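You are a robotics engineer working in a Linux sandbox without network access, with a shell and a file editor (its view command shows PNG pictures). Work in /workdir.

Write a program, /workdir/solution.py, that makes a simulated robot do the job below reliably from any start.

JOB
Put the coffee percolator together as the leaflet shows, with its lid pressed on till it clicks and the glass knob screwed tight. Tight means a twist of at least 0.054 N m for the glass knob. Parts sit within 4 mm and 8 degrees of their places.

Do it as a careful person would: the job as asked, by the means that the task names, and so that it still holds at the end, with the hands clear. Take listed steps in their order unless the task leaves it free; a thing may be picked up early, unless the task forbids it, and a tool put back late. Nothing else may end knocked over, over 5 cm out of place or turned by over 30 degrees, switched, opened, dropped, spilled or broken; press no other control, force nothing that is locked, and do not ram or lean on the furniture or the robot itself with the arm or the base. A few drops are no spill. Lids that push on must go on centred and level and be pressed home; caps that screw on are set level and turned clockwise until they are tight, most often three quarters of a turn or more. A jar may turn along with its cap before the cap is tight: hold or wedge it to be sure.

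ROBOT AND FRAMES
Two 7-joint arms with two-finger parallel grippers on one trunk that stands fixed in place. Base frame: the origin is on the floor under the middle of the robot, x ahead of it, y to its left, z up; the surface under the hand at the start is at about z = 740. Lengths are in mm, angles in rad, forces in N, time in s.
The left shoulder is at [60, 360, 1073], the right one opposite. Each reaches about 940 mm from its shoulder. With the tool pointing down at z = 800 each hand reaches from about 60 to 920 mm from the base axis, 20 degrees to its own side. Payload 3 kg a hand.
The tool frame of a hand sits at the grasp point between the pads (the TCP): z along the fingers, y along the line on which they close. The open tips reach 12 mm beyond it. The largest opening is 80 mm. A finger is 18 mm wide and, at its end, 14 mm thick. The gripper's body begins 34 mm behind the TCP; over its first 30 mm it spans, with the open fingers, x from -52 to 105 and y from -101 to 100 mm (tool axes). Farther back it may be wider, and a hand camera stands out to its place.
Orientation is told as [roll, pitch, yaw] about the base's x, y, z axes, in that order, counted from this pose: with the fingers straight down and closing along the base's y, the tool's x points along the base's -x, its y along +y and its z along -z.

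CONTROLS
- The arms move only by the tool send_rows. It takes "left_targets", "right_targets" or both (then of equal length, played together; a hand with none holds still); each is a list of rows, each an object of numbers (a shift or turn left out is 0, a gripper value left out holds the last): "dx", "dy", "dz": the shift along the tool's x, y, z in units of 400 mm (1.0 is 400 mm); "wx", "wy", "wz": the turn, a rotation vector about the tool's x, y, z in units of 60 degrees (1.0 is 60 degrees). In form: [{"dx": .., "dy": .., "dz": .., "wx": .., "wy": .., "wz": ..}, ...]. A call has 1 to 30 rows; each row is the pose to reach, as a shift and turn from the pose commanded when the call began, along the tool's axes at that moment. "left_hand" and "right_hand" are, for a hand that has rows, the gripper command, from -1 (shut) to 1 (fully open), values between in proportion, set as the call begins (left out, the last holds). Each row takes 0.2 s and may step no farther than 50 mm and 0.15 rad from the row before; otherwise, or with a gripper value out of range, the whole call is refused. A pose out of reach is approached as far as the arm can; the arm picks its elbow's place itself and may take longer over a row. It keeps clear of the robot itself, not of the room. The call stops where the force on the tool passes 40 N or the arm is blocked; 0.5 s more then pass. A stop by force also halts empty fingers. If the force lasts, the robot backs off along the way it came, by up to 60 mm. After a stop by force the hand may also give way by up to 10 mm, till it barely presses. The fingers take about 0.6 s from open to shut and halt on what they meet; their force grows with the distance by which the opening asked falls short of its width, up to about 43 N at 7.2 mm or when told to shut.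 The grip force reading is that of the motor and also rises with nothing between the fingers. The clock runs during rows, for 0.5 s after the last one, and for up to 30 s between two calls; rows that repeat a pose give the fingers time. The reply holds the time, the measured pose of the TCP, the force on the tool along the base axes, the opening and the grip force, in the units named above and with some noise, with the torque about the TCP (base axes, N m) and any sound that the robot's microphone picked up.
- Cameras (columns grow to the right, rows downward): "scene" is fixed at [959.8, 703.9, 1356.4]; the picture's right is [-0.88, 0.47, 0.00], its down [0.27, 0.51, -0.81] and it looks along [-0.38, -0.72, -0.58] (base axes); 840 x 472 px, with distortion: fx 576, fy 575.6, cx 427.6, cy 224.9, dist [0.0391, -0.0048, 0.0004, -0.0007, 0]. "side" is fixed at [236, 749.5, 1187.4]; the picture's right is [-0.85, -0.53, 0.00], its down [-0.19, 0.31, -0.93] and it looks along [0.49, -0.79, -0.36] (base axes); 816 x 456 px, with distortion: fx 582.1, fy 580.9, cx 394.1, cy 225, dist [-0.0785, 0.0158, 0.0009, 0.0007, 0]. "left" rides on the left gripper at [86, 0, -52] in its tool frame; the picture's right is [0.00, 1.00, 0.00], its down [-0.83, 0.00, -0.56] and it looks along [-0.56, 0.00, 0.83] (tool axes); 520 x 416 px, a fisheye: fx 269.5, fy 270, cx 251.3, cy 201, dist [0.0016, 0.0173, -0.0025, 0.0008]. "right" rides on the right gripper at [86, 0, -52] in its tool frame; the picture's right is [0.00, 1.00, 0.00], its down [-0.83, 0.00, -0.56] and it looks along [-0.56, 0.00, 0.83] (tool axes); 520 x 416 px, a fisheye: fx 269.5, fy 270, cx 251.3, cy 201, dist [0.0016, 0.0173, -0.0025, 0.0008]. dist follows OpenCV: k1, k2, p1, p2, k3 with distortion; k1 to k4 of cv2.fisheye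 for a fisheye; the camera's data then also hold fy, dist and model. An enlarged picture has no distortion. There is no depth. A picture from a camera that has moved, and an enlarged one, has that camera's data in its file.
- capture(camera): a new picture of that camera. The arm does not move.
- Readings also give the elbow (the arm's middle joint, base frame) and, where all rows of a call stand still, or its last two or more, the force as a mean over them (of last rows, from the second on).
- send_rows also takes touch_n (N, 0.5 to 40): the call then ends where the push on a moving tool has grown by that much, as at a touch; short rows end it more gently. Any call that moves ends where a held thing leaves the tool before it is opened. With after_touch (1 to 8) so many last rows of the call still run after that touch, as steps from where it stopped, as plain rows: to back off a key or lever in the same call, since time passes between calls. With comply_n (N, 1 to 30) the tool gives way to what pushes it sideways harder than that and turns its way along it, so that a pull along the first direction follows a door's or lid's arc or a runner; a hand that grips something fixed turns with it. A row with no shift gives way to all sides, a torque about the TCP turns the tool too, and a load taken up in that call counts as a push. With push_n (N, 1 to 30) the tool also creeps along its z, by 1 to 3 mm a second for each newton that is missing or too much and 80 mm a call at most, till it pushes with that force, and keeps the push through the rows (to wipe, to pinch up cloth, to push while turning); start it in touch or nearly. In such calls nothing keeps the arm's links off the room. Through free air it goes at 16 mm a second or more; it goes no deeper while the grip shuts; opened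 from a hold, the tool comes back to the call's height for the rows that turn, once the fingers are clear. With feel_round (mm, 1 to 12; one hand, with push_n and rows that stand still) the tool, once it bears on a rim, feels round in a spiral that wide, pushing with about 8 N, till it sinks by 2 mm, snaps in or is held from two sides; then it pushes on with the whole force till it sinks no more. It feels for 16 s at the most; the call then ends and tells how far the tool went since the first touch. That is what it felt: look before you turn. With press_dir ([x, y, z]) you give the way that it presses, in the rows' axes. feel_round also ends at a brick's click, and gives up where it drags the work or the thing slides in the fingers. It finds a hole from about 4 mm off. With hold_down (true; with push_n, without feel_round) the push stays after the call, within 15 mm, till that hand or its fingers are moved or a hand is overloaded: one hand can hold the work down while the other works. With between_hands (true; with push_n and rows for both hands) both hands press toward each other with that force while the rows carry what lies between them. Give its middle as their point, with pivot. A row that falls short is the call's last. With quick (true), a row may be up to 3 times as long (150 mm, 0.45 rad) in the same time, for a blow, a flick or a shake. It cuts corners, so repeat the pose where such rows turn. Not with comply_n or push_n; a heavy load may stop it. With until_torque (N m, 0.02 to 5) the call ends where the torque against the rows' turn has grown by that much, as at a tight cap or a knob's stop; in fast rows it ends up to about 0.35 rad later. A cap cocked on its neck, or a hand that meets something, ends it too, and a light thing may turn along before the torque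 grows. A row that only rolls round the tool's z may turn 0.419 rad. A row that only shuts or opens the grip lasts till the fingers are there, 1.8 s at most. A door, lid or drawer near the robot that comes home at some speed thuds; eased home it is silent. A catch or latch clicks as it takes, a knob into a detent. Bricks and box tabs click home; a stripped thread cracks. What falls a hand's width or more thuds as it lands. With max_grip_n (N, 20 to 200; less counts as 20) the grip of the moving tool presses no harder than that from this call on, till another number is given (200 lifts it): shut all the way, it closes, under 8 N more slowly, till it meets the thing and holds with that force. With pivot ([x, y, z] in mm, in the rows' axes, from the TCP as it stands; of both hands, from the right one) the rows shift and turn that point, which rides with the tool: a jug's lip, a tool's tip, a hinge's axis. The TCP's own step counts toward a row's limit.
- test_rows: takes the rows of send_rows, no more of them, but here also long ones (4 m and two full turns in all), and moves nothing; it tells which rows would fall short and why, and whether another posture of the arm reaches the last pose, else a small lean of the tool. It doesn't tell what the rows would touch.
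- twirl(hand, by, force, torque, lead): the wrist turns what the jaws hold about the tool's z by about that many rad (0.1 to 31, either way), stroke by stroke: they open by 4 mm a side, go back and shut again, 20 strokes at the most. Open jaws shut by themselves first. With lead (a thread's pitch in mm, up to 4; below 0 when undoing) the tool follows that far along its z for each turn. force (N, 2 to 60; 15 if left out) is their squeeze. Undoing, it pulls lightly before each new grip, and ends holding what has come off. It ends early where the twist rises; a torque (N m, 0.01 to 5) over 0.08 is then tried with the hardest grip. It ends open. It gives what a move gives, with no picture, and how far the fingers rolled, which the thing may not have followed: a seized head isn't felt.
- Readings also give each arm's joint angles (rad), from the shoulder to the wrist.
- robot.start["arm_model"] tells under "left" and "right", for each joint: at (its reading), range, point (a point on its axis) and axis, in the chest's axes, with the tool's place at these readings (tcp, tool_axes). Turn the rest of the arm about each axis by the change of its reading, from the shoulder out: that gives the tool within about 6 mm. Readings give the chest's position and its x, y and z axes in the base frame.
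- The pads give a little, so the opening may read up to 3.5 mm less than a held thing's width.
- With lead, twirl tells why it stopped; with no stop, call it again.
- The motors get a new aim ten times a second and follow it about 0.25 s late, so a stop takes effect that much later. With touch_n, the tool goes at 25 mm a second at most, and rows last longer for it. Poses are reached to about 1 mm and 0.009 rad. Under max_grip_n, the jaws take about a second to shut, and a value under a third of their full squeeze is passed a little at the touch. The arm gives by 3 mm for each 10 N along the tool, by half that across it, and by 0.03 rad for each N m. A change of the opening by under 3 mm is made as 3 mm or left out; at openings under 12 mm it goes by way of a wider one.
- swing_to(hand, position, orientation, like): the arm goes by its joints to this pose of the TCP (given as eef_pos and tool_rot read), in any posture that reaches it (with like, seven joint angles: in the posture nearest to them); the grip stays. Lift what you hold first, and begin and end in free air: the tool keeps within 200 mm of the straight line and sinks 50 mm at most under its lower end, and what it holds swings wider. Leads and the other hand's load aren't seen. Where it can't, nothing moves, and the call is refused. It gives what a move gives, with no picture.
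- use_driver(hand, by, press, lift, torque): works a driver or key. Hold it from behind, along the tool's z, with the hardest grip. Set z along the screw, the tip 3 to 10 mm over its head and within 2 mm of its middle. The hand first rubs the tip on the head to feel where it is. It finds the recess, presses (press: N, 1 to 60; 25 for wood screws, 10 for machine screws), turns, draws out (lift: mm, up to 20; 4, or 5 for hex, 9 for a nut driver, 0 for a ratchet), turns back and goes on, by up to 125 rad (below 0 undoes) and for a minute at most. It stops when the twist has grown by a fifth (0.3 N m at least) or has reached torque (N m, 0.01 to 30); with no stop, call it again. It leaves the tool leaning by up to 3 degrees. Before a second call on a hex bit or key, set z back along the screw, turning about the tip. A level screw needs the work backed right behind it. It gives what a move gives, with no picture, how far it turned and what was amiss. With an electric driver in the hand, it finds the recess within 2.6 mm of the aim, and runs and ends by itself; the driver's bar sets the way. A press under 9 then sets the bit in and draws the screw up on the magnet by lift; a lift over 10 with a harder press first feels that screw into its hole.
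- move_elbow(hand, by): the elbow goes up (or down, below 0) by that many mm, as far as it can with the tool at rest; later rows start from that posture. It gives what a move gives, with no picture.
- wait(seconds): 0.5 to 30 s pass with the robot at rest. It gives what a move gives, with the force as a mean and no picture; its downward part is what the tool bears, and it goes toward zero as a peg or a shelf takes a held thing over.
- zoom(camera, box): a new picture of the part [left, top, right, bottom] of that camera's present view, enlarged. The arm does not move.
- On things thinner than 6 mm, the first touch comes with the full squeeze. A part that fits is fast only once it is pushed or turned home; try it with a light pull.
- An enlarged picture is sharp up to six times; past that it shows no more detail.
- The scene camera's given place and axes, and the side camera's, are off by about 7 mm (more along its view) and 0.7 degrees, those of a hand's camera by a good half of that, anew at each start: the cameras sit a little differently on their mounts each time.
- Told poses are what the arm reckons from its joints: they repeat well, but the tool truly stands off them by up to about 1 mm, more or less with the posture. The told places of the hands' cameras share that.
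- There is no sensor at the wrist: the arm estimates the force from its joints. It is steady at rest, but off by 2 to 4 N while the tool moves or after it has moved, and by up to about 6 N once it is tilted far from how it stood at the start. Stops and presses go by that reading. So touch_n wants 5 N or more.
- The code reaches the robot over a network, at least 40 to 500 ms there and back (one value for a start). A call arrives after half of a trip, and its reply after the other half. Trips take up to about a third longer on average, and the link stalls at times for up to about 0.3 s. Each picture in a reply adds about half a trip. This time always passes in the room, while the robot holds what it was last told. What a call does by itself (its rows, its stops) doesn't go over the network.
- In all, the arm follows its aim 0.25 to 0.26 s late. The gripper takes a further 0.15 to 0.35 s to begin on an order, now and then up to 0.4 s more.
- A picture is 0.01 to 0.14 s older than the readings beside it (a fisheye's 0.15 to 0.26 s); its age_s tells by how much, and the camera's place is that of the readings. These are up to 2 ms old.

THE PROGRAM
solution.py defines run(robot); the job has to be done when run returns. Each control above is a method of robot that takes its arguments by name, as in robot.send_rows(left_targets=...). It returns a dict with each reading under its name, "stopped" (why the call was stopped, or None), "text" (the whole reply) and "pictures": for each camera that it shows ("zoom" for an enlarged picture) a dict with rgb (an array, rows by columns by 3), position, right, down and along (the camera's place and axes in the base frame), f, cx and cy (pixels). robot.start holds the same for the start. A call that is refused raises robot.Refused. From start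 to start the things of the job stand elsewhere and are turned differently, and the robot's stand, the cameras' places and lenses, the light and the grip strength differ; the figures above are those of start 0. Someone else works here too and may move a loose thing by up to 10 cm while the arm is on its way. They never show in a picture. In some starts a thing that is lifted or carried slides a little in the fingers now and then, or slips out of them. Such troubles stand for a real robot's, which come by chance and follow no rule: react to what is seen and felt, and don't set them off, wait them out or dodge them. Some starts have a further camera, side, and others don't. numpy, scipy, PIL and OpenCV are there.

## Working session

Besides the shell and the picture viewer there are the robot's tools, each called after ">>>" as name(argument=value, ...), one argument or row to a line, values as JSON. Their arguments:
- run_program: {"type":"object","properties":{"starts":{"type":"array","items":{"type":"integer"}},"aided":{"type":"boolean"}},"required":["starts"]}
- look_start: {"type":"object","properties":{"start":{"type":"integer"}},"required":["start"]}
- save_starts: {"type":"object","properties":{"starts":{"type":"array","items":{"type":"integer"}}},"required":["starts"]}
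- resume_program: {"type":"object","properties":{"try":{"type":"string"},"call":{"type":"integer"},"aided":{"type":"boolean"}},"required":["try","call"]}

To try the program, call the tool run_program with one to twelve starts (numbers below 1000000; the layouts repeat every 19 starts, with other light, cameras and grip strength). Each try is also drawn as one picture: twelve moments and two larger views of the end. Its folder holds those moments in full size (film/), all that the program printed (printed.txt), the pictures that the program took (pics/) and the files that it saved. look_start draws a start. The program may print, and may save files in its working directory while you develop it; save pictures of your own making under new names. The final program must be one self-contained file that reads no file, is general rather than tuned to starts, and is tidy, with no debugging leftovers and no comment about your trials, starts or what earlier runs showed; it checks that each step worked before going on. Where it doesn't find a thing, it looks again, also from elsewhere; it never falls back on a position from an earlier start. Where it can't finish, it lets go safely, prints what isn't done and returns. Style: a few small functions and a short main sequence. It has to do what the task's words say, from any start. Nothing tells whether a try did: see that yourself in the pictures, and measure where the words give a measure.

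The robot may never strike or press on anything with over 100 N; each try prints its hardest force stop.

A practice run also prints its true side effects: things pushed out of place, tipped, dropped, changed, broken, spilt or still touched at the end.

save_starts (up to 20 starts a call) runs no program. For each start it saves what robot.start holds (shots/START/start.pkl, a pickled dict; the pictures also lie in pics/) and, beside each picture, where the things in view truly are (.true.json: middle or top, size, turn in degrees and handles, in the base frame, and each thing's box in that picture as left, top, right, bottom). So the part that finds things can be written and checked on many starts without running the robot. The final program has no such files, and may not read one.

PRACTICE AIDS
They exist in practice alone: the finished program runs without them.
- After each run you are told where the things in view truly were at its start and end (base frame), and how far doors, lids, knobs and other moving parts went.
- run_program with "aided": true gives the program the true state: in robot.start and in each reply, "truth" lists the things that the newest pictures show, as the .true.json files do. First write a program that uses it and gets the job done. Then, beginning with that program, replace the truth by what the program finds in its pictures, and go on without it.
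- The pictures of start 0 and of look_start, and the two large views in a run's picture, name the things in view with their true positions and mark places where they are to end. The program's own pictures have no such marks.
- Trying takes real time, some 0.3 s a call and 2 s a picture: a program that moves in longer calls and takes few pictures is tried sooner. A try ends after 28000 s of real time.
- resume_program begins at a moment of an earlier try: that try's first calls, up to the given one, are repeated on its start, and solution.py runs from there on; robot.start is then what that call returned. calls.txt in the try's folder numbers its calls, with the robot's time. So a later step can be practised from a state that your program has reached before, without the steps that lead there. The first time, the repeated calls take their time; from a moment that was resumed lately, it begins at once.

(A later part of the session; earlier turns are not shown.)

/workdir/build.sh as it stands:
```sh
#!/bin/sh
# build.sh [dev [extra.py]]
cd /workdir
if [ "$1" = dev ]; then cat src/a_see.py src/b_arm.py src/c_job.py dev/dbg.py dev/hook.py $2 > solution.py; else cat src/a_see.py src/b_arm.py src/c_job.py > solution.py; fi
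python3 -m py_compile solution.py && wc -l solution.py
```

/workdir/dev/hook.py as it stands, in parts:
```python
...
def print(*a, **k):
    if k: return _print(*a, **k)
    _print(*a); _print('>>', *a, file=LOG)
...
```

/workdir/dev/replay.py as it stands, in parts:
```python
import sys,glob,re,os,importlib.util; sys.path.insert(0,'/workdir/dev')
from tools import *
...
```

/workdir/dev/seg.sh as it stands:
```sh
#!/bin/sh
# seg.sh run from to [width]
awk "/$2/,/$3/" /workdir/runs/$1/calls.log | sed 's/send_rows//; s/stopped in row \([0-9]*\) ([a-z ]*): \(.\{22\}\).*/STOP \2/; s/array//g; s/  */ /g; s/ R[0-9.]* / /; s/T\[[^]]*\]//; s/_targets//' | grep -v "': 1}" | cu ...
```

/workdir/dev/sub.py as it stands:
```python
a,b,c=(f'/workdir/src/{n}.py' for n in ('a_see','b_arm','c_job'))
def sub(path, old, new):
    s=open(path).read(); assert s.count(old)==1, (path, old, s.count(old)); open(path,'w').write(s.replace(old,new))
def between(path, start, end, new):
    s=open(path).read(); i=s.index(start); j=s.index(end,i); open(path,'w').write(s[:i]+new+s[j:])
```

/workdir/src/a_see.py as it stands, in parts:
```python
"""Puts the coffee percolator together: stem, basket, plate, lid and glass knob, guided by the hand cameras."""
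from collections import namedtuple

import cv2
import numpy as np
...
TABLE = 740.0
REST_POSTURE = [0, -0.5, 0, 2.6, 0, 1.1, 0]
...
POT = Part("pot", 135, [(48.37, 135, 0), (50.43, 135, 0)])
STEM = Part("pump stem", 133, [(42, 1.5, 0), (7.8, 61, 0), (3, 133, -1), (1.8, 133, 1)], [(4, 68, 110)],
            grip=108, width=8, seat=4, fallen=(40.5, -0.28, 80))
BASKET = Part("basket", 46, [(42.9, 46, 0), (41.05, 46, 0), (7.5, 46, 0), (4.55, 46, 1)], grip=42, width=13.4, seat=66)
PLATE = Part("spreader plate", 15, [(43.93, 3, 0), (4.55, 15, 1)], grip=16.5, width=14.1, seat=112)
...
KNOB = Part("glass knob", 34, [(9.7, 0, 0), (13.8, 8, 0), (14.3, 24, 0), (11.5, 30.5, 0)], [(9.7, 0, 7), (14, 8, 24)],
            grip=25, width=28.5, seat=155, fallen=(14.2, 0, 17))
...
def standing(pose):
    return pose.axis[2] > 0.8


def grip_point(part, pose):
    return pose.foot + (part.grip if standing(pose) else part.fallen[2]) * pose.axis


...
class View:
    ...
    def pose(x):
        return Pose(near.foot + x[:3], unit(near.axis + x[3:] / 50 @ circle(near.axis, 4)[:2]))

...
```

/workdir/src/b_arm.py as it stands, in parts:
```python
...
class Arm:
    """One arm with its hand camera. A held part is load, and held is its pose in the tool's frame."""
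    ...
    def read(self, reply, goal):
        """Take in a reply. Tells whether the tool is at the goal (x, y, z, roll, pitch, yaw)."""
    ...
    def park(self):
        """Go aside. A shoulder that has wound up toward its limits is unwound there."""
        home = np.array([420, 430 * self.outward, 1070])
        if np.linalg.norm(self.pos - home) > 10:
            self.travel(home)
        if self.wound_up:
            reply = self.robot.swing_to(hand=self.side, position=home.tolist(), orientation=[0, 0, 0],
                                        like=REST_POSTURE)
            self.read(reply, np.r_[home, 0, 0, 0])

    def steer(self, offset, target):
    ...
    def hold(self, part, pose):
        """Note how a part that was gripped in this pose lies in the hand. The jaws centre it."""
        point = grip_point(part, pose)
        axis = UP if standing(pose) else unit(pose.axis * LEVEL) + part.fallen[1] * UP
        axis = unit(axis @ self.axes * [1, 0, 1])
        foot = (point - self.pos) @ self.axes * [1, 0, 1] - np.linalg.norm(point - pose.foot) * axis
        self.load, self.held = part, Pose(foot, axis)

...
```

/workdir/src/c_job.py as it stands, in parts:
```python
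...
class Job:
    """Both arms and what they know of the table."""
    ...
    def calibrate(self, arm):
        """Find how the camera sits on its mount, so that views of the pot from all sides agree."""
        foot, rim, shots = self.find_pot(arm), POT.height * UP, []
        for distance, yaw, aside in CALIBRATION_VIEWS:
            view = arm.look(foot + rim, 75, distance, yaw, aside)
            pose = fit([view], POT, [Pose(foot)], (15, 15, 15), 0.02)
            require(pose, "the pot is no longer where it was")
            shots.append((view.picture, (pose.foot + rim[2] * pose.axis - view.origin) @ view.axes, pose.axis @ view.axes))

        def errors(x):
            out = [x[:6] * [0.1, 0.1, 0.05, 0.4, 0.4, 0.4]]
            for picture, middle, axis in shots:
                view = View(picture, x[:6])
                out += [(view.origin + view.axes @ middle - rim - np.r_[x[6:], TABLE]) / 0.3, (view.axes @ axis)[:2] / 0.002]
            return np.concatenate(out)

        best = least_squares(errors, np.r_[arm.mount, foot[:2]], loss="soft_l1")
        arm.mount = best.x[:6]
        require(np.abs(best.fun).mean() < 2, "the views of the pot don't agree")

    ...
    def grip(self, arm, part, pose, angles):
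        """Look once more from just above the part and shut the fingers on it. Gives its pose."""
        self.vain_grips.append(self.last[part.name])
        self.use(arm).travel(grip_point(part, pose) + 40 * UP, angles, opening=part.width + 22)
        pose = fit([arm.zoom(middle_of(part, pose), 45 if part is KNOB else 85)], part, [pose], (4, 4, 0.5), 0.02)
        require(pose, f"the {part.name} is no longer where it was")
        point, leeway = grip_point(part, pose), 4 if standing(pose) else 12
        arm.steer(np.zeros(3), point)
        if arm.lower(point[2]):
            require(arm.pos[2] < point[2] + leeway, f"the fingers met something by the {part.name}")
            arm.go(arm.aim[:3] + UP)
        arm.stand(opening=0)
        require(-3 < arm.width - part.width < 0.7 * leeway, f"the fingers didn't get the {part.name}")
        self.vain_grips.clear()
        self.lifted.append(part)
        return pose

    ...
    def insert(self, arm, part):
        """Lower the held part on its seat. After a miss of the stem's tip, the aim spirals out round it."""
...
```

```bash
cd /workdir; cat > /tmp/e2.py <<'E'
import sys; sys.path.insert(0,'/workdir/dev')
from sub import *
sub(a,'from collections import namedtuple\n','from collections import namedtuple\nfrom contextlib import suppress\n')
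sub(b,'''            reply = self.robot.swing_to(hand=self.side, position=home.tolist(), orientation=[0, 0, 0],
                                        like=REST_POSTURE)
            self.read(reply, np.r_[home, 0, 0, 0])
''','''            with suppress(self.robot.Refused):
                reply = self.robot.swing_to(hand=self.side, position=home.tolist(), orientation=[0, 0, 0],
                                            like=REST_POSTURE)
                self.read(reply, np.r_[home, 0, 0, 0])
''')
sub(c,'''        point, leeway = grip_point(part, pose), 4 if standing(pose) else 12
''','''        point = grip_point(part, pose)
        higher, wider = (4, 3) if standing(pose) else (12, 8)
''')
sub(c,'point[2] + leeway','point[2] + higher')
sub(c,'< 0.7 * leeway','< wider')
sub(c,'''            shots.append((view.picture, (pose.foot + rim[2] * pose.axis - view.origin) @ view.axes, pose.axis @ view.axes))
''','''            middle = pose.foot + POT.height * pose.axis - view.origin
            shots.append((view.picture, middle @ view.axes, pose.axis @ view.axes))
''')
sub(c,'''                out += [(view.origin + view.axes @ middle - rim - np.r_[x[6:], TABLE]) / 0.3, (view.axes @ axis)[:2] / 0.002]
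''','''                out.append((view.origin + view.axes @ middle - rim - np.r_[x[6:], TABLE]) / 0.3)
                out.append((view.axes @ axis)[:2] / 0.002)
''')
E
python3 /tmp/e2.py && ./build.sh; awk 'length>120{print FILENAME": "FNR": "length}' src/*.py
cat > dev/inject_knob.py <<'E'


# ---- development only: lid and knob alone, the knob let go on purpose twice
import zlib as _zlib
_send, _run2, _PLAN, _COUNT = Arm.send, run, [], [0]
def _s(self, path, opening=None, **o):
    if self.load is KNOB and _PLAN and opening is None and np.linalg.norm(path[-1][:3] - self.aim[:3]) > 15:
        _COUNT[0] += 1
        if _COUNT[0] == _PLAN[0][0]:
            k = max(1, min(len(path) - 1, int(_PLAN.pop(0)[1] * len(path)))); _COUNT[0] = 0
            _send(self, path[:k], **o)
            print('TEST DROP', 'glass knob', self.pos)
            _send(self, path[k:k + 2], opening=self.width + 8)
            return _send(self, [self.aim] * 6, opening=0)
    return _send(self, path, opening, **o)
Arm.send = _s
_put = Job.put_in
def put_in(self, part):
    if part in (BASKET, PLATE, STEM):
        if part is STEM: self.lifted += [PLATE][:0]
        return
    return _put(self, part)
Job.put_in = put_in
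def run(robot):
    g = np.random.default_rng(_zlib.crc32(robot.start['pictures']['left']['rgb'].tobytes()))
    _PLAN.extend((int(g.choice([2, 2, 3, 3, 4])), float(g.random())) for _ in range(2))
    print('PLAN', _PLAN)
    _run2(robot)
E
./build.sh dev dev/inject_knob.py
```

```text
826 solution.py
945 solution.py
```

>>> run_program(
  starts=[95,96,97,98,99,100,101,102,103,104,105,106],
  aided=true,
)

```text
start 95: the program ran to its end; ended at 352 s after 239 calls; force stops 0; side effects: none; picture: runs/024_start95/film.png
truly, at the start (base frame, mm): percolator pot middle [632.0, 116.0, 807.0], turned 159.0 degrees; pump stem middle [636.0, 327.0, 810.0], turned -91.0 degrees; coffee basket middle [760.0, 324.0, 767.0], turned -91.0 degrees; spreader plate middle [630.0, -161.0, 751.0], turned -95.0 degrees; percolator lid middle [756.0, -207.0, 760.0], turned -95.0 degrees; glass knob middle [630.0, -259.0, 761.0], turned -95.0 degrees; lid tray middle [695.0, -202.0, 745.0], turned -95.0 degrees; pump tray middle [698.0, 325.0, 745.0], turned -91.0 degrees
truly, at the end (base frame, mm): percolator pot middle [639.0, 112.0, 807.0], turned 135.0 degrees; pump stem middle [636.0, 327.0, 810.0], turned -91.0 degrees; coffee basket middle [760.0, 324.0, 767.0], turned -91.0 degrees; spreader plate middle [630.0, -161.0, 751.0], turned -95.0 degrees; percolator lid middle [644.0, 107.0, 883.0], turned -114.0 degrees; glass knob middle [644.0, 107.0, 908.0], turned -119.0 degrees; pump tray middle [698.0, 325.0, 745.0], turned -91.0 degrees
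PLAN [(4, 0.9188959557019059), (3, 0.4052043528809376)]
Done: calibrate the left camera
Done: calibrate the right camera
Done: put in the pump stem
Done: put in the basket
Done: put in the spreader plate
Done: put in the lid
TEST DROP glass knob [637.5 113.7 954.8]
Trying again: the glass knob slipped out of the fingers
top 4.0
top -0.2
Done: screw on the glass knob
real time 684 cpu 12

start 96: the program ran to its end; ended at 2911 s after 1498 calls; force stops 0; side effects: none; picture: runs/024_start96/film.png
truly, at the start (base frame, mm): percolator pot middle [700.0, -47.0, 807.0], turned 160.0 degrees; pump stem middle [584.0, 206.0, 810.0], turned -88.0 degrees; coffee basket middle [708.0, 210.0, 767.0], turned -88.0 degrees; spreader plate middle [579.0, -286.0, 751.0], turned -88.0 degrees; percolator lid middle [710.0, -316.0, 760.0], turned -88.0 degrees; glass knob middle [622.0, -393.0, 761.0], turned 128.0 degrees; lid tray middle [648.0, -318.0, 745.0], turned -88.0 degrees; pump tray middle [646.0, 208.0, 745.0], turned -88.0 degrees
truly, at the end (base frame, mm): percolator pot middle [701.0, -46.0, 807.0], turned 160.0 degrees; pump stem middle [584.0, 206.0, 810.0], turned -88.0 degrees; coffee basket middle [708.0, 210.0, 767.0], turned -88.0 degrees; spreader plate middle [579.0, -273.0, 751.0], turned -89.0 degrees; percolator lid middle [707.0, -49.0, 883.0], turned -90.0 degrees; glass knob middle [627.0, -270.0, 760.0], turned -77.0 degrees; lid tray middle [648.0, -308.0, 745.0], turned -89.0 degrees
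PLAN [(2, 0.8878667285773001), (2, 0.3304878855297556)]
Done: calibrate the left camera
Done: calibrate the right camera
Done: put in the pump stem
Done: put in the basket
Done: put in the spreader plate
Done: put in the lid
TEST DROP glass knob [ 621.4 -393.1  954.6]
Trying again: the glass knob slipped out of the fingers
top -8.6
TEST DROP glass knob [ 645.5 -402.1  831.7]
Trying again: the glass knob slipped out of the fingers
top -8.3
Trying again: the glass knob is nowhere to be seen
top -7.8
Trying again: the glass knob is nowhere to be seen
top -8.1
Trying again: the left hand met something on its way
top -8.3
Trying again: the glass knob is nowhere to be seen
top -7.7
Trying again: the glass knob is nowhere to be seen
top -7.8
Trying again: the glass knob is nowhere to be seen
top -7.6
Trying again: the left hand met something on its way
top -8.1
Trying again: the glass knob is nowhere to be seen
top -8.4
Trying again: the left hand met something on its way
top -8.1
Trying again: the left hand met something on its way
Not done: screw on the glass knob
real time 4129 cpu 300

start 97: the program ran to its end; ended at 646 s after 392 calls; force stops 0; side effects: none; picture: runs/024_start97/film.png
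truly, at the start (base frame, mm): percolator pot middle [762.0, 27.0, 807.0], turned -178.0 degrees; pump stem middle [639.0, 329.0, 810.0], turned -81.0 degrees; coffee basket middle [761.0, 348.0, 767.0], turned -81.0 degrees; spreader plate middle [627.0, -240.0, 751.0], turned -90.0 degrees; percolator lid middle [757.0, -275.0, 760.0], turned -90.0 degrees; glass knob middle [500.0, -307.0, 757.0], turned 85.0 degrees; lid tray middle [695.0, -275.0, 745.0], turned -90.0 degrees; pump tray middle [700.0, 339.0, 745.0], turned -81.0 degrees
truly, at the end (base frame, mm): percolator pot middle [708.0, 94.0, 807.0], turned 143.0 degrees; pump stem middle [639.0, 329.0, 810.0], turned -81.0 degrees; coffee basket middle [761.0, 348.0, 767.0], turned -81.0 degrees; spreader plate middle [627.0, -240.0, 751.0], turned -90.0 degrees; percolator lid middle [713.0, 89.0, 883.0], turned -113.0 degrees; glass knob middle [713.0, 89.0, 908.0], turned -91.0 degrees; pump tray middle [700.0, 339.0, 745.0], turned -81.0 degrees
PLAN [(3, 0.3189189014831909), (2, 0.15425662653238348)]
Done: calibrate the left camera
Done: calibrate the right camera
Done: put in the pump stem
Done: put in the basket
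Done: put in the spreader plate
Done: put in the lid
TEST DROP glass knob [ 556.7 -229.   971.9]
Trying again: the glass knob slipped out of the fingers
top -7.6
TEST DROP glass knob [ 564.7 -511.4  803.3]
Trying again: the glass knob slipped out of the fingers
top -7.6
Trying again: the right hand met something on its way
Trying again: the right hand met something on its way
Trying again: the right hand met something on its way
top -0.4
Done: screw on the glass knob
real time 1213 cpu 26

start 98: the program ran to its end; ended at 1225 s after 735 calls; force stops 0; side effects: none; picture: runs/024_start98/film.png
truly, at the start (base frame, mm): percolator pot middle [630.0, 134.0, 807.0], turned -140.0 degrees; pump stem middle [636.0, 388.0, 810.0], turned -76.0 degrees; coffee basket middle [757.0, 419.0, 767.0], turned -76.0 degrees; spreader plate middle [621.0, -119.0, 751.0], turned -85.0 degrees; percolator lid middle [753.0, -141.0, 760.0], turned -85.0 degrees; glass knob middle [629.0, -294.0, 757.0], turned 31.0 degrees; pump tray middle [696.0, 403.0, 745.0], turned -76.0 degrees; lid tray middle [692.0, -147.0, 745.0], turned -85.0 degrees
truly, at the end (base frame, mm): percolator pot middle [632.0, 119.0, 807.0], turned -136.0 degrees; pump stem middle [636.0, 388.0, 810.0], turned -76.0 degrees; coffee basket middle [757.0, 419.0, 767.0], turned -76.0 degrees; spreader plate middle [621.0, -119.0, 751.0], turned -85.0 degrees; percolator lid middle [637.0, 124.0, 883.0], turned -86.0 degrees; glass knob middle [619.0, 218.0, 754.0], turned -113.0 degrees; pump tray middle [696.0, 403.0, 745.0], turned -76.0 degrees
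truly, parts that move: kitchen scale tare button slides from 0 (shut) to 2 (open) mm: -0 at the start, -0 to -0 on the way, -0 at the end
PLAN [(2, 0.06865472940087869), (4, 0.9631974870501065)]
Done: calibrate the left camera
Done: calibrate the right camera
Done: put in the pump stem
Done: put in the basket
Done: put in the spreader plate
Done: put in the lid
Trying again: the glass knob is no longer where it was
TEST DROP glass knob [ 553.4 -340.4  804.5]
Trying again: the glass knob slipped out of the fingers
top -8.2
TEST DROP glass knob [ 637.   124.  1020.6]
Trying again: the glass knob slipped out of the fingers
top -8.1
Trying again: the left hand met something on its way
top -8.1
Trying again: the left hand met something on its way
top -8.9
Trying again: the glass knob is nowhere to be seen
top -9.1
Trying again: the left hand met something on its way
top -8.1
Trying again: the left hand met something on its way
top -9.1
Trying again: the glass knob is nowhere to be seen
top -7.8
Trying again: the left hand met something on its way
top -6.8
Trying again: the left hand met something on its way
top -7.8
Trying again: the glass knob is nowhere to be seen
Not done: screw on the glass knob
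real time 1993 cpu 136

start 99: the program ran to its end; ended at 3064 s after 1636 calls; force stops 0; side effects: none; picture: runs/024_start99/film.png
truly, at the start (base frame, mm): percolator pot middle [683.0, 115.0, 807.0], turned 107.0 degrees; pump stem middle [584.0, 399.0, 810.0], turned -98.0 degrees; coffee basket middle [707.0, 381.0, 767.0], turned -98.0 degrees; spreader plate middle [582.0, -113.0, 751.0], turned -91.0 degrees; percolator lid middle [711.0, -151.0, 760.0], turned -91.0 degrees; glass knob middle [536.0, -207.0, 761.0], turned -108.0 degrees; pump tray middle [646.0, 390.0, 745.0], turned -98.0 degrees; lid tray middle [649.0, -150.0, 745.0], turned -91.0 degrees; percolator leaflet middle [936.0, 60.0, 873.0], turned -90.0 degrees
truly, at the end (base frame, mm): percolator pot middle [683.0, 115.0, 807.0], turned 108.0 degrees; pump stem middle [584.0, 399.0, 810.0], turned -98.0 degrees; coffee basket middle [707.0, 381.0, 767.0], turned -98.0 degrees; spreader plate middle [582.0, -113.0, 751.0], turned -91.0 degrees; percolator lid middle [685.0, 109.0, 883.0], turned -91.0 degrees; glass knob middle [567.0, -150.0, 761.0], turned 100.0 degrees; pump tray middle [646.0, 390.0, 745.0], turned -98.0 degrees
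truly, parts that move: kitchen scale tare button slides from 0 (shut) to 2 (open) mm: -0 at the start, -0 to -0 on the way, -0 at the end
PLAN [(3, 0.022636480452267516), (3, 0.5127473466967593)]
Done: calibrate the left camera
Done: calibrate the right camera
Done: put in the pump stem
Done: put in the basket
Done: put in the spreader plate
Done: put in the lid
TEST DROP glass knob [ 554.  -182.4  963.2]
Trying again: the glass knob slipped out of the fingers
top -7.2
TEST DROP glass knob [ 684.6 -283.9  997.2]
Trying again: the glass knob slipped out of the fingers
top -7.0
Trying again: the glass knob is nowhere to be seen
top -8.5
Trying again: the glass knob is nowhere to be seen
top -7.9
Trying again: the glass knob is nowhere to be seen
top -7.8
Trying again: the glass knob is nowhere to be seen
top -7.7
Trying again: the glass knob is nowhere to be seen
top -7.9
Trying again: the glass knob is nowhere to be seen
top -7.9
Trying again: the glass knob is nowhere to be seen
top -7.6
Trying again: the left hand didn't get to its place
top -7.9
Trying again: the glass knob is nowhere to be seen
top -8.0
Trying again: the glass knob is nowhere to be seen
Not done: screw on the glass knob
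real time 4450 cpu 338

start 100: the program ran to its end; ended at 546 s after 319 calls; force stops 0; side effects: none; picture: runs/024_start100/film.png
truly, at the start (base frame, mm): percolator pot middle [653.0, 18.0, 807.0], turned -3.0 degrees; pump stem middle [581.0, 338.0, 810.0], turned -95.0 degrees; coffee basket middle [704.0, 328.0, 767.0], turned -95.0 degrees; spreader plate middle [589.0, -174.0, 751.0], turned -89.0 degrees; percolator lid middle [719.0, -207.0, 760.0], turned -89.0 degrees; glass knob middle [417.0, -203.0, 757.0], turned 142.0 degrees; pump tray middle [642.0, 333.0, 745.0], turned -95.0 degrees; lid tray middle [657.0, -208.0, 745.0], turned -89.0 degrees
truly, at the end (base frame, mm): percolator pot middle [656.0, 21.0, 807.0], turned -26.0 degrees; pump stem middle [581.0, 338.0, 810.0], turned -95.0 degrees; coffee basket middle [704.0, 328.0, 767.0], turned -95.0 degrees; spreader plate middle [589.0, -174.0, 751.0], turned -89.0 degrees; percolator lid middle [649.0, 24.0, 883.0], turned -114.0 degrees; glass knob middle [649.0, 24.0, 908.0], turned -1.0 degrees; pump tray middle [642.0, 333.0, 745.0], turned -95.0 degrees
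PLAN [(2, 0.4208410919660357), (2, 0.2213558045363606)]
Done: calibrate the left camera
Done: calibrate the right camera
Done: put in the pump stem
Done: put in the basket
Done: put in the spreader plate
Done: put in the lid
TEST DROP glass knob [ 416.3 -203.3  861.7]
Trying again: the glass knob slipped out of the fingers
top -7.5
TEST DROP glass knob [ 476.3 -157.5  807.1]
Trying again: the glass knob slipped out of the fingers
top -7.7
Trying again: the right hand met something on its way
top 3.8
top -0.3
Done: screw on the glass knob
real time 994 cpu 20

start 101: the program ran to its end; ended at 2631 s after 1464 calls; force stops 0; side effects: none; picture: runs/024_start101/film.png
truly, at the start (base frame, mm): percolator pot middle [688.0, 164.0, 807.0], turned 76.0 degrees; pump stem middle [584.0, 412.0, 810.0], turned -96.0 degrees; coffee basket middle [707.0, 399.0, 767.0], turned -96.0 degrees; spreader plate middle [577.0, -90.0, 751.0], turned -90.0 degrees; percolator lid middle [707.0, -125.0, 760.0], turned -90.0 degrees; glass knob middle [535.0, -174.0, 761.0], turned -99.0 degrees; pump tray middle [645.0, 405.0, 745.0], turned -96.0 degrees; lid tray middle [645.0, -125.0, 745.0], turned -90.0 degrees
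truly, at the end (base frame, mm): percolator pot middle [640.0, 104.0, 807.0], turned 71.0 degrees; pump stem middle [584.0, 412.0, 810.0], turned -96.0 degrees; coffee basket middle [707.0, 399.0, 767.0], turned -96.0 degrees; spreader plate middle [577.0, -90.0, 751.0], turned -90.0 degrees; percolator lid middle [638.0, 97.0, 883.0], turned -90.0 degrees; glass knob middle [953.0, 35.0, 757.0], turned 34.0 degrees; pump tray middle [645.0, 405.0, 745.0], turned -96.0 degrees
truly, parts that move: kitchen scale tare button slides from 0 (shut) to 2 (open) mm: -0 at the start, -0 to -0 on the way, -0 at the end
PLAN [(2, 0.8288123203107141), (3, 0.2364126961477624)]
Done: calibrate the left camera
Done: calibrate the right camera
Done: put in the pump stem
Done: put in the basket
Done: put in the spreader plate
Trying again: the left hand met something on its way
Done: put in the lid
TEST DROP glass knob [ 533.7 -173.7  932.3]
Trying again: the glass knob slipped out of the fingers
top -8.1
Trying again: the glass knob lay awkwardly and had to be moved
top -9.5
TEST DROP glass knob [ 548.4 -147.4  982.9]
Trying again: the glass knob slipped out of the fingers
top -10.1
Trying again: the left hand didn't get to its place
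top -7.7
Trying again: the glass knob is nowhere to be seen
top -8.4
Trying again: the glass knob is nowhere to be seen
top -6.9
Trying again: the left hand didn't get to its place
top -7.5
Trying again: the left hand didn't get to its place
top -7.8
Trying again: the glass knob is nowhere to be seen
top -8.3
Trying again: the left hand didn't get to its place
top -8.2
Trying again: the glass knob is nowhere to be seen
top -8.1
Trying again: the glass knob is nowhere to be seen
Not done: screw on the glass knob
real time 3853 cpu 259

start 102: the program ran to its end; ended at 2777 s after 1740 calls; force stops 0; side effects: perc knob on the floor; picture: runs/024_start102/film.png
truly, at the start (base frame, mm): percolator pot middle [756.0, 92.0, 807.0], turned 133.0 degrees; pump stem middle [683.0, 325.0, 810.0], turned -90.0 degrees; coffee basket middle [807.0, 325.0, 767.0], turned -90.0 degrees; spreader plate middle [677.0, -190.0, 751.0], turned -90.0 degrees; percolator lid middle [807.0, -225.0, 760.0], turned -90.0 degrees; glass knob middle [578.0, -218.0, 757.0], turned 80.0 degrees; pump tray middle [745.0, 325.0, 745.0], turned -90.0 degrees; lid tray middle [745.0, -225.0, 745.0], turned -90.0 degrees
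truly, at the end (base frame, mm): percolator pot middle [652.0, 96.0, 807.0], turned 131.0 degrees; pump stem middle [683.0, 325.0, 810.0], turned -90.0 degrees; coffee basket middle [807.0, 325.0, 767.0], turned -90.0 degrees; spreader plate middle [677.0, -190.0, 751.0], turned -90.0 degrees; percolator lid middle [657.0, 91.0, 883.0], turned -90.0 degrees; glass knob middle [267.0, -1067.0, 14.0], turned 64.0 degrees
PLAN [(4, 0.10714757429210353), (4, 0.8069384724687305)]
Done: calibrate the left camera
Done: calibrate the right camera
Done: put in the pump stem
Done: put in the basket
Done: put in the spreader plate
Trying again: the left hand met something on its way
Done: put in the lid
TEST DROP glass knob [ 657.2    1.4 1002.5]
Trying again: the glass knob slipped out of the fingers
top -5.8
Trying again: the glass knob is nowhere to be seen
top -10.0
Trying again: the glass knob is nowhere to be seen
top -9.9
Trying again: the glass knob is nowhere to be seen
top -7.9
Trying again: the glass knob is nowhere to be seen
top -9.7
Trying again: the left hand didn't get to its place
top -7.7
Trying again: the glass knob is nowhere to be seen
top -7.9
Trying again: the glass knob is nowhere to be seen
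top -8.1
Trying again: the glass knob is nowhere to be seen
top -7.9
Trying again: the glass knob is nowhere to be seen
top -7.2
Trying again: the glass knob is nowhere to be seen
top -7.8
Trying again: the glass knob is nowhere to be seen
Not done: screw on the glass knob
real time 4159 cpu 352

start 103: the program ran to its end; ended at 429 s after 245 calls; force stops 0; side effects: none; picture: runs/024_start103/film.png
truly, at the start (base frame, mm): percolator pot middle [677.0, 5.0, 807.0], turned -6.0 degrees; pump stem middle [590.0, 285.0, 810.0], turned -72.0 degrees; coffee basket middle [708.0, 324.0, 767.0], turned -72.0 degrees; spreader plate middle [583.0, -285.0, 751.0], turned -94.0 degrees; percolator lid middle [710.0, -329.0, 760.0], turned -94.0 degrees; glass knob middle [603.0, -398.0, 761.0], turned -120.0 degrees; lid tray middle [648.0, -325.0, 745.0], turned -94.0 degrees; pump tray middle [649.0, 304.0, 745.0], turned -72.0 degrees
truly, at the end (base frame, mm): percolator pot middle [687.0, -3.0, 807.0], turned -42.0 degrees; pump stem middle [590.0, 285.0, 810.0], turned -72.0 degrees; coffee basket middle [708.0, 324.0, 767.0], turned -72.0 degrees; spreader plate middle [583.0, -285.0, 751.0], turned -94.0 degrees; percolator lid middle [682.0, 2.0, 883.0], turned -127.0 degrees; glass knob middle [682.0, 2.0, 908.0], turned -157.0 degrees; lid tray middle [648.0, -324.0, 745.0], turned -94.0 degrees; pump tray middle [649.0, 304.0, 745.0], turned -72.0 degrees
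PLAN [(4, 0.7900020901322736), (4, 0.3696344531566512)]
Done: calibrate the left camera
Done: calibrate the right camera
Done: put in the pump stem
Done: put in the basket
Done: put in the spreader plate
Done: put in the lid
TEST DROP glass knob [669.4 -23.5 972.1]
Trying again: the glass knob slipped out of the fingers
top 3.9
top 0.0
Done: screw on the glass knob
real time 799 cpu 13

start 104: the program ran to its end; ended at 636 s after 359 calls; force stops 0; side effects: none; picture: runs/024_start104/film.png
truly, at the start (base frame, mm): percolator pot middle [656.0, 42.0, 807.0], turned -14.0 degrees; pump stem middle [635.0, 296.0, 810.0], turned -94.0 degrees; coffee basket middle [758.0, 287.0, 767.0], turned -94.0 degrees; spreader plate middle [627.0, -240.0, 751.0], turned -90.0 degrees; percolator lid middle [757.0, -275.0, 760.0], turned -90.0 degrees; glass knob middle [537.0, -285.0, 757.0], turned 28.0 degrees; pump tray middle [697.0, 291.0, 745.0], turned -94.0 degrees; lid tray middle [695.0, -275.0, 745.0], turned -90.0 degrees
truly, at the end (base frame, mm): percolator pot middle [656.0, 42.0, 807.0], turned -37.0 degrees; pump stem middle [635.0, 296.0, 810.0], turned -94.0 degrees; coffee basket middle [758.0, 287.0, 767.0], turned -94.0 degrees; spreader plate middle [631.0, -239.0, 751.0], turned -90.0 degrees; percolator lid middle [650.0, 47.0, 883.0], turned -112.0 degrees; glass knob middle [650.0, 47.0, 908.0], turned -2.0 degrees
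PLAN [(2, 0.6348168419292635), (2, 0.7912405643965982)]
Done: calibrate the left camera
Done: calibrate the right camera
Done: put in the pump stem
Done: put in the basket
Done: put in the spreader plate
Done: put in the lid
TEST DROP glass knob [ 536.2 -284.6  907.6]
Trying again: the glass knob slipped out of the fingers
top -8.5
TEST DROP glass knob [ 428.9 -353.5  950.8]
Trying again: the glass knob slipped out of the fingers
top -8.2
Trying again: the glass knob lay awkwardly and had to be moved
top -9.2
Trying again: the right hand met something on its way
top 4.2
top 0.1
Done: screw on the glass knob
real time 1132 cpu 26

start 105: the program ran to its end; ended at 577 s after 363 calls; force stops 0; side effects: none; picture: runs/024_start105/film.png
truly, at the start (base frame, mm): percolator pot middle [677.0, 60.0, 807.0], turned 62.0 degrees; pump stem middle [586.0, 342.0, 810.0], turned -87.0 degrees; coffee basket middle [710.0, 349.0, 767.0], turned -87.0 degrees; spreader plate middle [582.0, -185.0, 751.0], turned -92.0 degrees; percolator lid middle [711.0, -224.0, 760.0], turned -92.0 degrees; glass knob middle [569.0, -298.0, 761.0], turned -62.0 degrees; lid tray middle [649.0, -222.0, 745.0], turned -92.0 degrees; pump tray middle [648.0, 346.0, 745.0], turned -87.0 degrees; percolator leaflet middle [920.0, 15.0, 873.0], turned -92.0 degrees
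truly, at the end (base frame, mm): percolator pot middle [677.0, 61.0, 807.0], turned 63.0 degrees; pump stem middle [586.0, 342.0, 810.0], turned -87.0 degrees; coffee basket middle [710.0, 349.0, 767.0], turned -87.0 degrees; spreader plate middle [582.0, -185.0, 751.0], turned -92.0 degrees; percolator lid middle [674.0, 55.0, 883.0], turned -89.0 degrees; glass knob middle [674.0, 55.0, 911.0], turned -152.0 degrees; pump tray middle [648.0, 346.0, 745.0], turned -87.0 degrees; lid tray middle [649.0, -222.0, 745.0], turned -92.0 degrees
PLAN [(3, 0.4248943055081701), (2, 0.17888350904246775)]
Done: calibrate the left camera
Done: calibrate the right camera
Done: put in the pump stem
Done: put in the basket
Done: put in the spreader plate
Done: put in the lid
TEST DROP glass knob [ 608.3 -210.3  980. ]
Trying again: the glass knob slipped out of the fingers
top -8.5
Trying again: the glass knob lay awkwardly and had to be moved
top -8.6
TEST DROP glass knob [ 568.7 -298.8  814.1]
Trying again: the glass knob slipped out of the fingers
top -9.0
Trying again: the right hand met something on its way
top 0.8
Trying again: the fingers didn't get the knob
top 0.5
Trying again: the fingers didn't get the knob
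top 0.5
Trying again: the fingers didn't get the knob
top 0.6
Trying again: the fingers didn't get the knob
top 0.3
Trying again: the fingers didn't get the knob
top 0.4
Trying again: the fingers didn't get the knob
top 0.6
Trying again: the fingers didn't get the knob
top 0.3
Trying again: the fingers didn't get the knob
Not done: screw on the glass knob
real time 1001 cpu 29

start 106: the program ran to its end; ended at 653 s after 421 calls; force stops 0; side effects: none; picture: runs/024_start106/film.png
truly, at the start (base frame, mm): percolator pot middle [755.0, 26.0, 807.0], turned -137.0 degrees; pump stem middle [683.0, 284.0, 810.0], turned -81.0 degrees; coffee basket middle [805.0, 304.0, 767.0], turned -81.0 degrees; spreader plate middle [677.0, -240.0, 751.0], turned -90.0 degrees; percolator lid middle [807.0, -275.0, 760.0], turned -90.0 degrees; glass knob middle [596.0, -331.0, 758.0], turned 82.0 degrees; lid tray middle [745.0, -275.0, 745.0], turned -90.0 degrees; pump tray middle [744.0, 294.0, 745.0], turned -81.0 degrees
truly, at the end (base frame, mm): percolator pot middle [711.0, -27.0, 807.0], turned -136.0 degrees; pump stem middle [683.0, 284.0, 810.0], turned -81.0 degrees; coffee basket middle [805.0, 304.0, 767.0], turned -81.0 degrees; spreader plate middle [677.0, -240.0, 751.0], turned -90.0 degrees; percolator lid middle [717.0, -22.0, 883.0], turned -89.0 degrees; glass knob middle [720.0, -21.0, 912.0], turned 66.0 degrees
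PLAN [(2, 0.04866269918360977), (4, 0.4901427845261437)]
Done: calibrate the left camera
Done: calibrate the right camera
Done: put in the pump stem
Done: put in the basket
Done: put in the spreader plate
Done: put in the lid
TEST DROP glass knob [ 594.7 -331.3  815.1]
Trying again: the glass knob slipped out of the fingers
top -7.9
TEST DROP glass knob [ 715.4  -92.2 1019.6]
Trying again: the glass knob slipped out of the fingers
top -7.8
Trying again: the fingers didn't get the knob
top 1.0
Trying again: the fingers didn't get the knob
top 0.7
Trying again: the fingers didn't get the knob
top 1.0
Trying again: the fingers didn't get the knob
top 0.6
Trying again: the fingers didn't get the knob
top 1.2
Trying again: the fingers didn't get the knob
top 1.3
Trying again: the fingers didn't get the knob
top 1.3
Trying again: the fingers didn't get the knob
top 1.3
Trying again: the fingers didn't get the knob
top 1.3
Trying again: the fingers didn't get the knob
Not done: screw on the glass knob
real time 1179 cpu 27
```

```bash
cd /workdir; for r in 101 102; do echo == $r; dev/seg.sh 024_start$r 'Done: put in the spreader' 'Done: put in the lid' 330 | grep -B7 -A12 -m1 "met something" | cut -c1-220; done
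```

```text
== 101
#58 {'right': 14} | t89.9 [419.5, -430.6, 1070.0] [0.0, -0.004, -0.003] F[-1.9, 2.7, 1.6]  w79.9 g0.1 
#59 {'left': 13} | t93.4 [691.4, 150.4, 1038.7] [0.002, 0.001, -0.002] F[-0.6, 0.9, 1.4]  w79.9 g0.0 
#61 zoom {'camera': 'left', 'box': [150, 34, 352, 236]}
 FIT recognise pot [0.85] (([685.8, 155.1, 739.9]), ([ -0.5, 0.4, 100. ])) [[1.0, 0.9]] truth [686.1 156.2 740. ] t0 y76.0
 HANDLE 80.0 truth [686.1 156.2 740. ] t0 y76.0 truth [ 535. -174. 744.] t0 y-99.0
#62 {'left': 12, 'left_hand': -0.4} | t98.2 [636.9, 163.3, 955.3] [-0.001, 0.003, 1.395] F[-1.4, -0.5, 2.7]  w23.8 g0.1 
#63 {'touch_n': 10, 'left': 10} | t102.3 [637.4, 163.7, 887.1] [-0.007, 0.003, 1.393] F[-1.1, -0.6, 1.5]  w23.8 g0.0 STOP the force on the tool 
>> Trying again: the left hand met something on its way
#64 {'left': 6, 'left_hand': -0.01} | t104.5 [637.6, 163.6, 887.2] [0.0, 0.0, 1.393] F[-0.8, -0.5, 0.0]  w39.6 g0.2 
#65 {'left': 5} | t106.3 [637.1, 163.6, 911.7] [0.001, 0.0, 1.393] F[0.9, 0.5, -1.1]  w39.6 g0.1 
#66 {'left': 3} | t107.6 [636.9, 163.7, 954.9] [0.001, 0.0, 1.393] F[1.1, 0.1, -2.1]  w39.6 g0.0 
#67 {'left': 12} | t110.9 [419.6, 430.0, 1069.1] [-0.001, -0.002, -0.003] F[-1.6, -1.6, -0.3]  w39.6 g0.1 
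#68 {'right': 14} | t114.5 [703.3, -126.5, 955.6] [0.0, -0.002, -0.003] F[-1.8, 0.1, 2.5]  w79.9 g0.1 
#70 zoom {'camera': 'right', 'box': [160, 41, 344, 225]}
 FIT recognise lid [0.84, 0.84] (([ 706.3, -125.5, 744.3]), ([ 0.1, 0.2, 100. ])) [[1.0, 0.8, 1.0]] truth [ 707. -125. 744.] t0 y-90.0
#71 {'right': 14} | t120.6 [420.7, -429.2, 1069.9] [0.0, -0.002, -0.001] F[-1.0, 2.1, 2.5]  w79.9 g0.1 
#72 {'left': 13} | t123.9 [691.4, 155.1, 1037.9] [-0.001, 0.0, -0.003] F[0.4, 1.0, 2.0]  w39.6 g0.1 
#74 zoom {'camera': 'left', 'box': [150, 34, 353, 236]}
 FIT recognise pot [0.19] ('None', ([688., 155., 744.])) truth [652.8 112.3 740. ] t0 y74.0
#75 {'left': 7} | t127.9 [519.3, 260.3, 1079.8] [-0.003, -0.002, -0.002] F[1.6, -1.4, -0.8]  w39.6 g0.0 
== 102
#75 {'right': 14} | t106.2 [419.8, -430.2, 1070.0] [0.0, 0.002, 0.002] F[-0.5, 0.5, 1.5]  w80.1 g0.0 
#76 {'left': 15} | t109.8 [763.3, 83.0, 1037.9] [0.002, 0.0, 0.0] F[-0.4, 0.7, -0.2]  w80.1 g0.0 
#78 zoom {'camera': 'left', 'box': [150, 33, 352, 236]}
 FIT recognise pot [0.91] (([760.7, 86. , 740.2]), ([ 0.3, 0.1, 100. ])) [[0.9, 0.9]] truth [761.5 86.1 740. ] t0 y133.0
 HANDLE 137.0 truth [761.5 86.1 740. ] t0 y133.0 truth [ 578. -218. 740.] t0 y80.0
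#79 {'left': 7, 'left_hand': -0.4} | t112.9 [727.6, 50.1, 955.1] [0.004, -0.002, -0.754] F[-0.8, 1.2, 0.3]  w24.1 g0.2 
#80 {'touch_n': 10, 'left': 10} | t117.0 [729.0, 49.9, 882.5] [0.01, -0.012, -0.752] F[0.7, 0.3, 1.4]  w24.1 g0.1 STOP the force on the tool 
>> Trying again: the left hand met something on its way
#81 {'left': 6, 'left_hand': 0.0} | t119.0 [729.5, 49.0, 881.6] [0.01, -0.012, -0.752] F[0.3, 0.4, 0.2]  w40.0 g0.0 
#82 {'left': 5} | t120.6 [729.3, 49.2, 906.4] [0.01, -0.012, -0.752] F[0.1, 0.6, 0.2]  w40.0 g0.1 
#83 {'left': 3} | t121.7 [728.4, 49.3, 954.0] [0.01, -0.012, -0.752] F[-0.3, -0.3, 0.9]  w40.0 g0.1 
#84 {'left': 16} | t125.5 [419.3, 429.8, 1066.3] [0.003, -0.012, 0.0] F[-0.1, 0.7, -0.5]  w40.0 g0.0 
#85 {'left': 2} | t126.5 [419.9, 430.6, 1069.6] [0.003, -0.011, -0.002] F[-0.2, 0.8, -0.9]  w40.0 g0.0 
#86 {'right': 14} | t129.9 [803.1, -225.1, 953.1] [0.0, 0.005, 0.002] F[-0.6, 0.5, 1.6]  w80.1 g0.0 
#88 zoom {'camera': 'right', 'box': [158, 44, 343, 229]}
 FIT recognise lid [0.88, 0.88] (([ 807.3, -225.3, 744.6]), ([ -0. , 0.5, 100. ])) [[1.0, 0.9, 1.0]] truth [ 807. -225. 744.] t0 y-90.0
#89 {'right': 14} | t134.5 [419.8, -430.5, 1069.7] [0.0, 0.002, 0.002] F[-0.7, -0.4, 0.5]  w80.1 g0.1 
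#90 {'left': 15} | t138.2 [767.0, 85.8, 1041.2] [0.003, -0.011, -0.002] F[0.2, 2.0, 0.3]  w40.0 g0.0 
#92 zoom {'camera': 'left', 'box': [150, 31, 351, 232]}
 FIT recognise pot [0.15] ('None', ([768., 103., 744.])) truth [687.7 112.3 740. ] t0 y135.0
```

```bash
cd /workdir; for r in 97 100 104 105; do echo == $r; dev/seg.sh 024_start$r 'TEST DROP' 'xxx' 330 | grep -B11 -A3 -m1 "met something" | cut -c1-200; done
```

```text
== 97
 FIT grip glass knob [0.36] (([ 554.5, -499.4, 754.3]), ([ 65.3, -75.7, -0.6])) [0.39] truth [ 565. -511. 734.] t90 y-140.0
#209 {'right': 2} | t349.5 [566.2, -512.5, 794.3] [0.0, -0.311, 2.3] F[-0.8, 1.2, -1.2]  w49.9 g0.1 
#210 {'right': 2} | t350.4 [565.7, -512.2, 794.2] [0.0, -0.311, 2.3] F[-1.1, -0.2, -2.5]  w49.9 g0.2 
#211 {'touch_n': 8, 'right': 7} | t352.8 [565.6, -512.4, 754.6] [0.0, -0.311, 2.3] F[-0.3, 1.8, -1.2]  w49.9 g0.1 
#212 {'right': 6, 'right_hand': -1.0} | t354.9 [565.5, -512.4, 754.5] [0.0, -0.311, 2.3] F[-0.4, 1.9, -1.4]  w27.8 g43.6 
#213 {'right': 5} | t356.5 [565.3, -512.2, 779.7] [0.0, -0.311, 2.3] F[-0.8, 0.9, -1.5]  w27.8 g44.2 
#214 {'right': 9} | t358.9 [564.8, -512.5, 976.4] [0.0, -0.311, 2.3] F[-1.4, 1.8, -2.7]  w27.8 g44.8 
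#215 {'right': 22} | t363.9 [704.0, -24.2, 1017.5] [0.002, -0.002, 0.005] F[-2.0, 0.2, -0.7]  w27.8 g43.9 
#217 zoom {'camera': 'right', 'box': [292, 62, 497, 267]}
 FIT recognise pot [0.93] (([703.9, 92.9, 739.6]), ([ 0.1, 0.1, 100. ])) [[1.0, 1.0, 1.0]] truth [705.8 92.1 740. ] t0 y166.0
#218 {'right': 20} | t367.1 [701.9, 14.0, 1019.4] [0.002, 0.427, -0.536] F[-0.4, 0.8, -2.9]  w27.8 g43.5 
>> Trying again: the right hand met something on its way
#219 {'right': 9} | t369.5 [704.1, -24.5, 1016.7] [0.0, 0.004, -0.003] F[-0.7, 1.8, -1.7]  w27.8 g43.8 
#221 zoom {'camera': 'right', 'box': [294, 62, 499, 268]}
 FIT recognise pot [0.93] (([704. , 92.7, 739.7]), ([ 0.3, 0.2, 100. ])) [[1.0, 1.0, 1.0]] truth [705.8 92.1 740. ] t0 y166.0
== 100
#186 {'right': 20} | t312.1 [644.8, 6.5, 1021.2] [-0.014, 1.145, -1.45] F[-2.2, -2.5, -1.9]  w26.9 g32.7 
#187 {'right': 3} | t313.3 [644.7, 17.4, 1021.8] [-0.012, 1.26, -1.587] F[-2.2, -2.8, 0.1]  w26.9 g32.2 
#188 {'touch_n': 10, 'right': 11} | t317.9 [645.1, 18.1, 930.6] [-0.012, 1.26, -1.587] F[-2.1, -0.7, 0.7]  w26.9 g32.2 
#189 {'touch_n': 8, 'right': 2} | t319.0 [645.2, 18.1, 925.1] [-0.014, 1.26, -1.587] F[-2.4, -1.4, 0.7]  w26.9 g31.9 
#190 {'touch_n': 8, 'right': 4} | t320.3 [645.4, 18.1, 920.9] [-0.009, 1.264, -1.581] F[-0.8, -3.5, 2.4]  w26.9 g32.0 STOP the force on the tool 
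#191 {'push_n': 8, 'feel_round': 5, 'press_dir': [-0.95, 0.0, 0.3], 'right': 6} | t337.6 [648.2, 20.1, 917.5] [-0.035, 1.257, -1.608] F[-5.7, -2.4, 5.3]  w26.9 g31.9 ['the right tool went since the fi
#192 {'right': 6, 'right_hand': 0.07} | t340.2 [648.3, 20.1, 917.5] [-0.033, 1.258, -1.606] F[-2.2, -1.1, -0.9]  w42.9 g0.0 
#193 {'right': 5} | t341.9 [649.5, 19.1, 939.6] [-0.021, 1.25, -1.593] F[-1.4, -2.3, 0.1]  w42.9 g0.0 
#194 {'right': 2} | t343.0 [648.1, 19.9, 942.6] [-0.021, 1.25, -1.593] F[-1.9, -3.8, -1.4]  w42.9 g0.0 
#195 {'right': 5} | t344.6 [648.9, 20.7, 1021.4] [-0.022, 1.25, -1.595] F[-1.2, -3.0, -2.3]  w42.9 g0.1 
#196 {'right': 20} | t349.3 [439.7, -386.4, 1069.8] [-0.005, 0.126, -0.143] F[0.3, -0.3, -0.3]  w42.9 g0.0 
>> Trying again: the right hand met something on its way
#197 {'right': 3} | t350.6 [419.4, -430.5, 1070.7] [-0.005, 0.009, -0.003] F[-0.1, -3.0, -1.1]  w42.9 g0.1 
#198 {'left': 15} | t354.2 [651.0, 18.3, 1054.6] [0.002, 0.002, 0.0] F[-1.3, -1.7, 0.5]  w0.0 g24.9 
#200 zoom {'camera': 'left', 'box': [148, 33, 353, 238]}
== 104
 FIT recognise pot [0.91] (([648.8, 44.5, 739.9]), ([ 0., 0., 100.])) [[0.9, 1.0, 1.0]] truth [648.2 44.9 740. ] t0 y-14.0
#223 {'right': 20} | t398.2 [648.6, 32.6, 1021.2] [-0.012, 1.148, -1.438] F[-0.9, -0.6, -0.1]  w27.2 g19.8 
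#224 {'right': 3} | t399.5 [648.7, 43.2, 1021.4] [-0.01, 1.262, -1.58] F[-2.9, -4.2, 0.3]  w27.2 g20.3 
#225 {'touch_n': 10, 'right': 11} | t404.1 [648.6, 44.2, 929.6] [-0.01, 1.262, -1.578] F[-1.3, -2.2, 1.6]  w27.2 g19.7 
#226 {'touch_n': 8, 'right': 2} | t405.2 [648.5, 44.3, 924.1] [-0.01, 1.262, -1.578] F[-1.6, -2.2, 1.0]  w27.2 g19.9 
#227 {'touch_n': 8, 'right': 4} | t406.5 [648.4, 44.5, 920.4] [-0.01, 1.267, -1.578] F[-1.0, -1.5, 0.9]  w27.2 g19.9 STOP the force on the tool 
#228 {'push_n': 8, 'feel_round': 5, 'press_dir': [-0.95, 0.0, 0.3], 'right': 6} | t423.2 [645.3, 45.3, 913.1] [-0.025, 1.257, -1.578] F[-0.9, -2.2, 2.9]  w27.2 g20.0 STOP it sank and bears agai
#229 {'right': 6, 'right_hand': 0.08} | t425.4 [645.4, 45.8, 913.2] [-0.025, 1.257, -1.578] F[-1.3, -1.7, 0.8]  w43.2 g0.0 
#230 {'right': 5} | t427.1 [645.2, 46.2, 938.3] [-0.023, 1.256, -1.576] F[-0.9, -2.5, -0.3]  w43.2 g0.0 
#231 {'right': 5} | t428.8 [646.2, 47.3, 1021.3] [-0.025, 1.256, -1.578] F[-1.1, -3.4, 0.6]  w43.2 g0.1 
#232 {'right': 20} | t433.5 [448.9, -388.5, 1071.0] [-0.007, 0.124, -0.122] F[-3.0, 0.5, -1.7]  w43.2 g0.0 
>> Trying again: the right hand met something on its way
#233 {'right': 3} | t434.8 [420.8, -429.6, 1070.2] [-0.007, 0.01, 0.019] F[-3.1, 0.2, -1.3]  w43.2 g0.1 
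#234 {'left': 14} | t438.4 [654.9, 43.1, 1053.9] [0.0, 0.005, -0.002] F[0.5, 0.2, -1.5]  w0.0 g15.2 
#236 zoom {'camera': 'left', 'box': [150, 33, 355, 239]}
== 105
#231 zoom {'camera': 'right', 'box': [292, 62, 499, 269]}
 FIT recognise pot [0.92] (([673.5, 53. , 739.7]), ([ 0.3, 0.2, 100. ])) [[1.0, 1.0, 1.0]] truth [673.2 52.9 740. ] t0 y62.0
#232 {'right': 20} | t386.8 [674.0, 38.0, 1019.5] [-0.002, 1.134, -1.431] F[-1.2, 0.8, -2.4]  w26.9 g22.0 
#233 {'right': 3} | t387.9 [673.6, 47.4, 1019.0] [-0.002, 1.251, -1.572] F[-2.4, -0.1, -2.9]  w26.9 g22.0 
#234 {'touch_n': 10, 'right': 11} | t392.4 [673.9, 46.9, 927.7] [-0.004, 1.251, -1.575] F[-2.2, 0.7, -1.5]  w26.9 g21.9 
#235 {'touch_n': 8, 'right': 2} | t393.4 [674.0, 47.1, 921.9] [-0.004, 1.251, -1.575] F[-1.4, 1.5, -1.5]  w26.9 g22.5 
#236 {'touch_n': 8, 'right': 4} | t394.8 [674.1, 46.8, 911.6] [-0.004, 1.251, -1.575] F[-1.2, -0.7, -2.2]  w26.9 g21.8 STOP the force on the tool 
#237 {'right': 6, 'right_hand': 0.07} | t397.0 [673.6, 47.5, 911.7] [-0.002, 1.252, -1.572] F[-1.8, -0.3, -2.1]  w43.0 g0.0 
#238 {'right': 5} | t398.5 [673.6, 47.4, 936.4] [-0.002, 1.251, -1.574] F[-2.7, 0.1, -3.4]  w43.0 g0.0 
#239 {'right': 5} | t400.1 [674.1, 47.4, 1021.9] [-0.002, 1.251, -1.573] F[-2.2, 0.0, -2.9]  w43.0 g0.0 
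#240 {'right': 20} | t404.6 [443.3, -384.9, 1068.6] [-0.011, 0.113, -0.14] F[1.0, 0.2, -1.1]  w43.0 g0.1 
>> Trying again: the right hand met something on its way
#241 {'right': 3} | t405.9 [419.6, -430.3, 1070.4] [-0.009, 0.0, 0.002] F[0.3, 0.8, -1.2]  w43.0 g0.1 
#242 swing_to {'hand': 'right', 'position': [420.0, -430.0, 1070.0], 'orientation': [0, 0, 0], 'like': [0.0, -0.5, 0.0, 2.6, 0.0, 1.1, 0.0]} | t411.2 [420.1, -429.6, 1069.8] [0.003, 0.0, 0.002] F[0.2,
#243 {'left': 15} | t414.8 [678.7, 52.1, 1054.1] [0.002, 0.004, -0.003] F[-0.6, 0.4, -1.5]  w0.0 g16.5 
```

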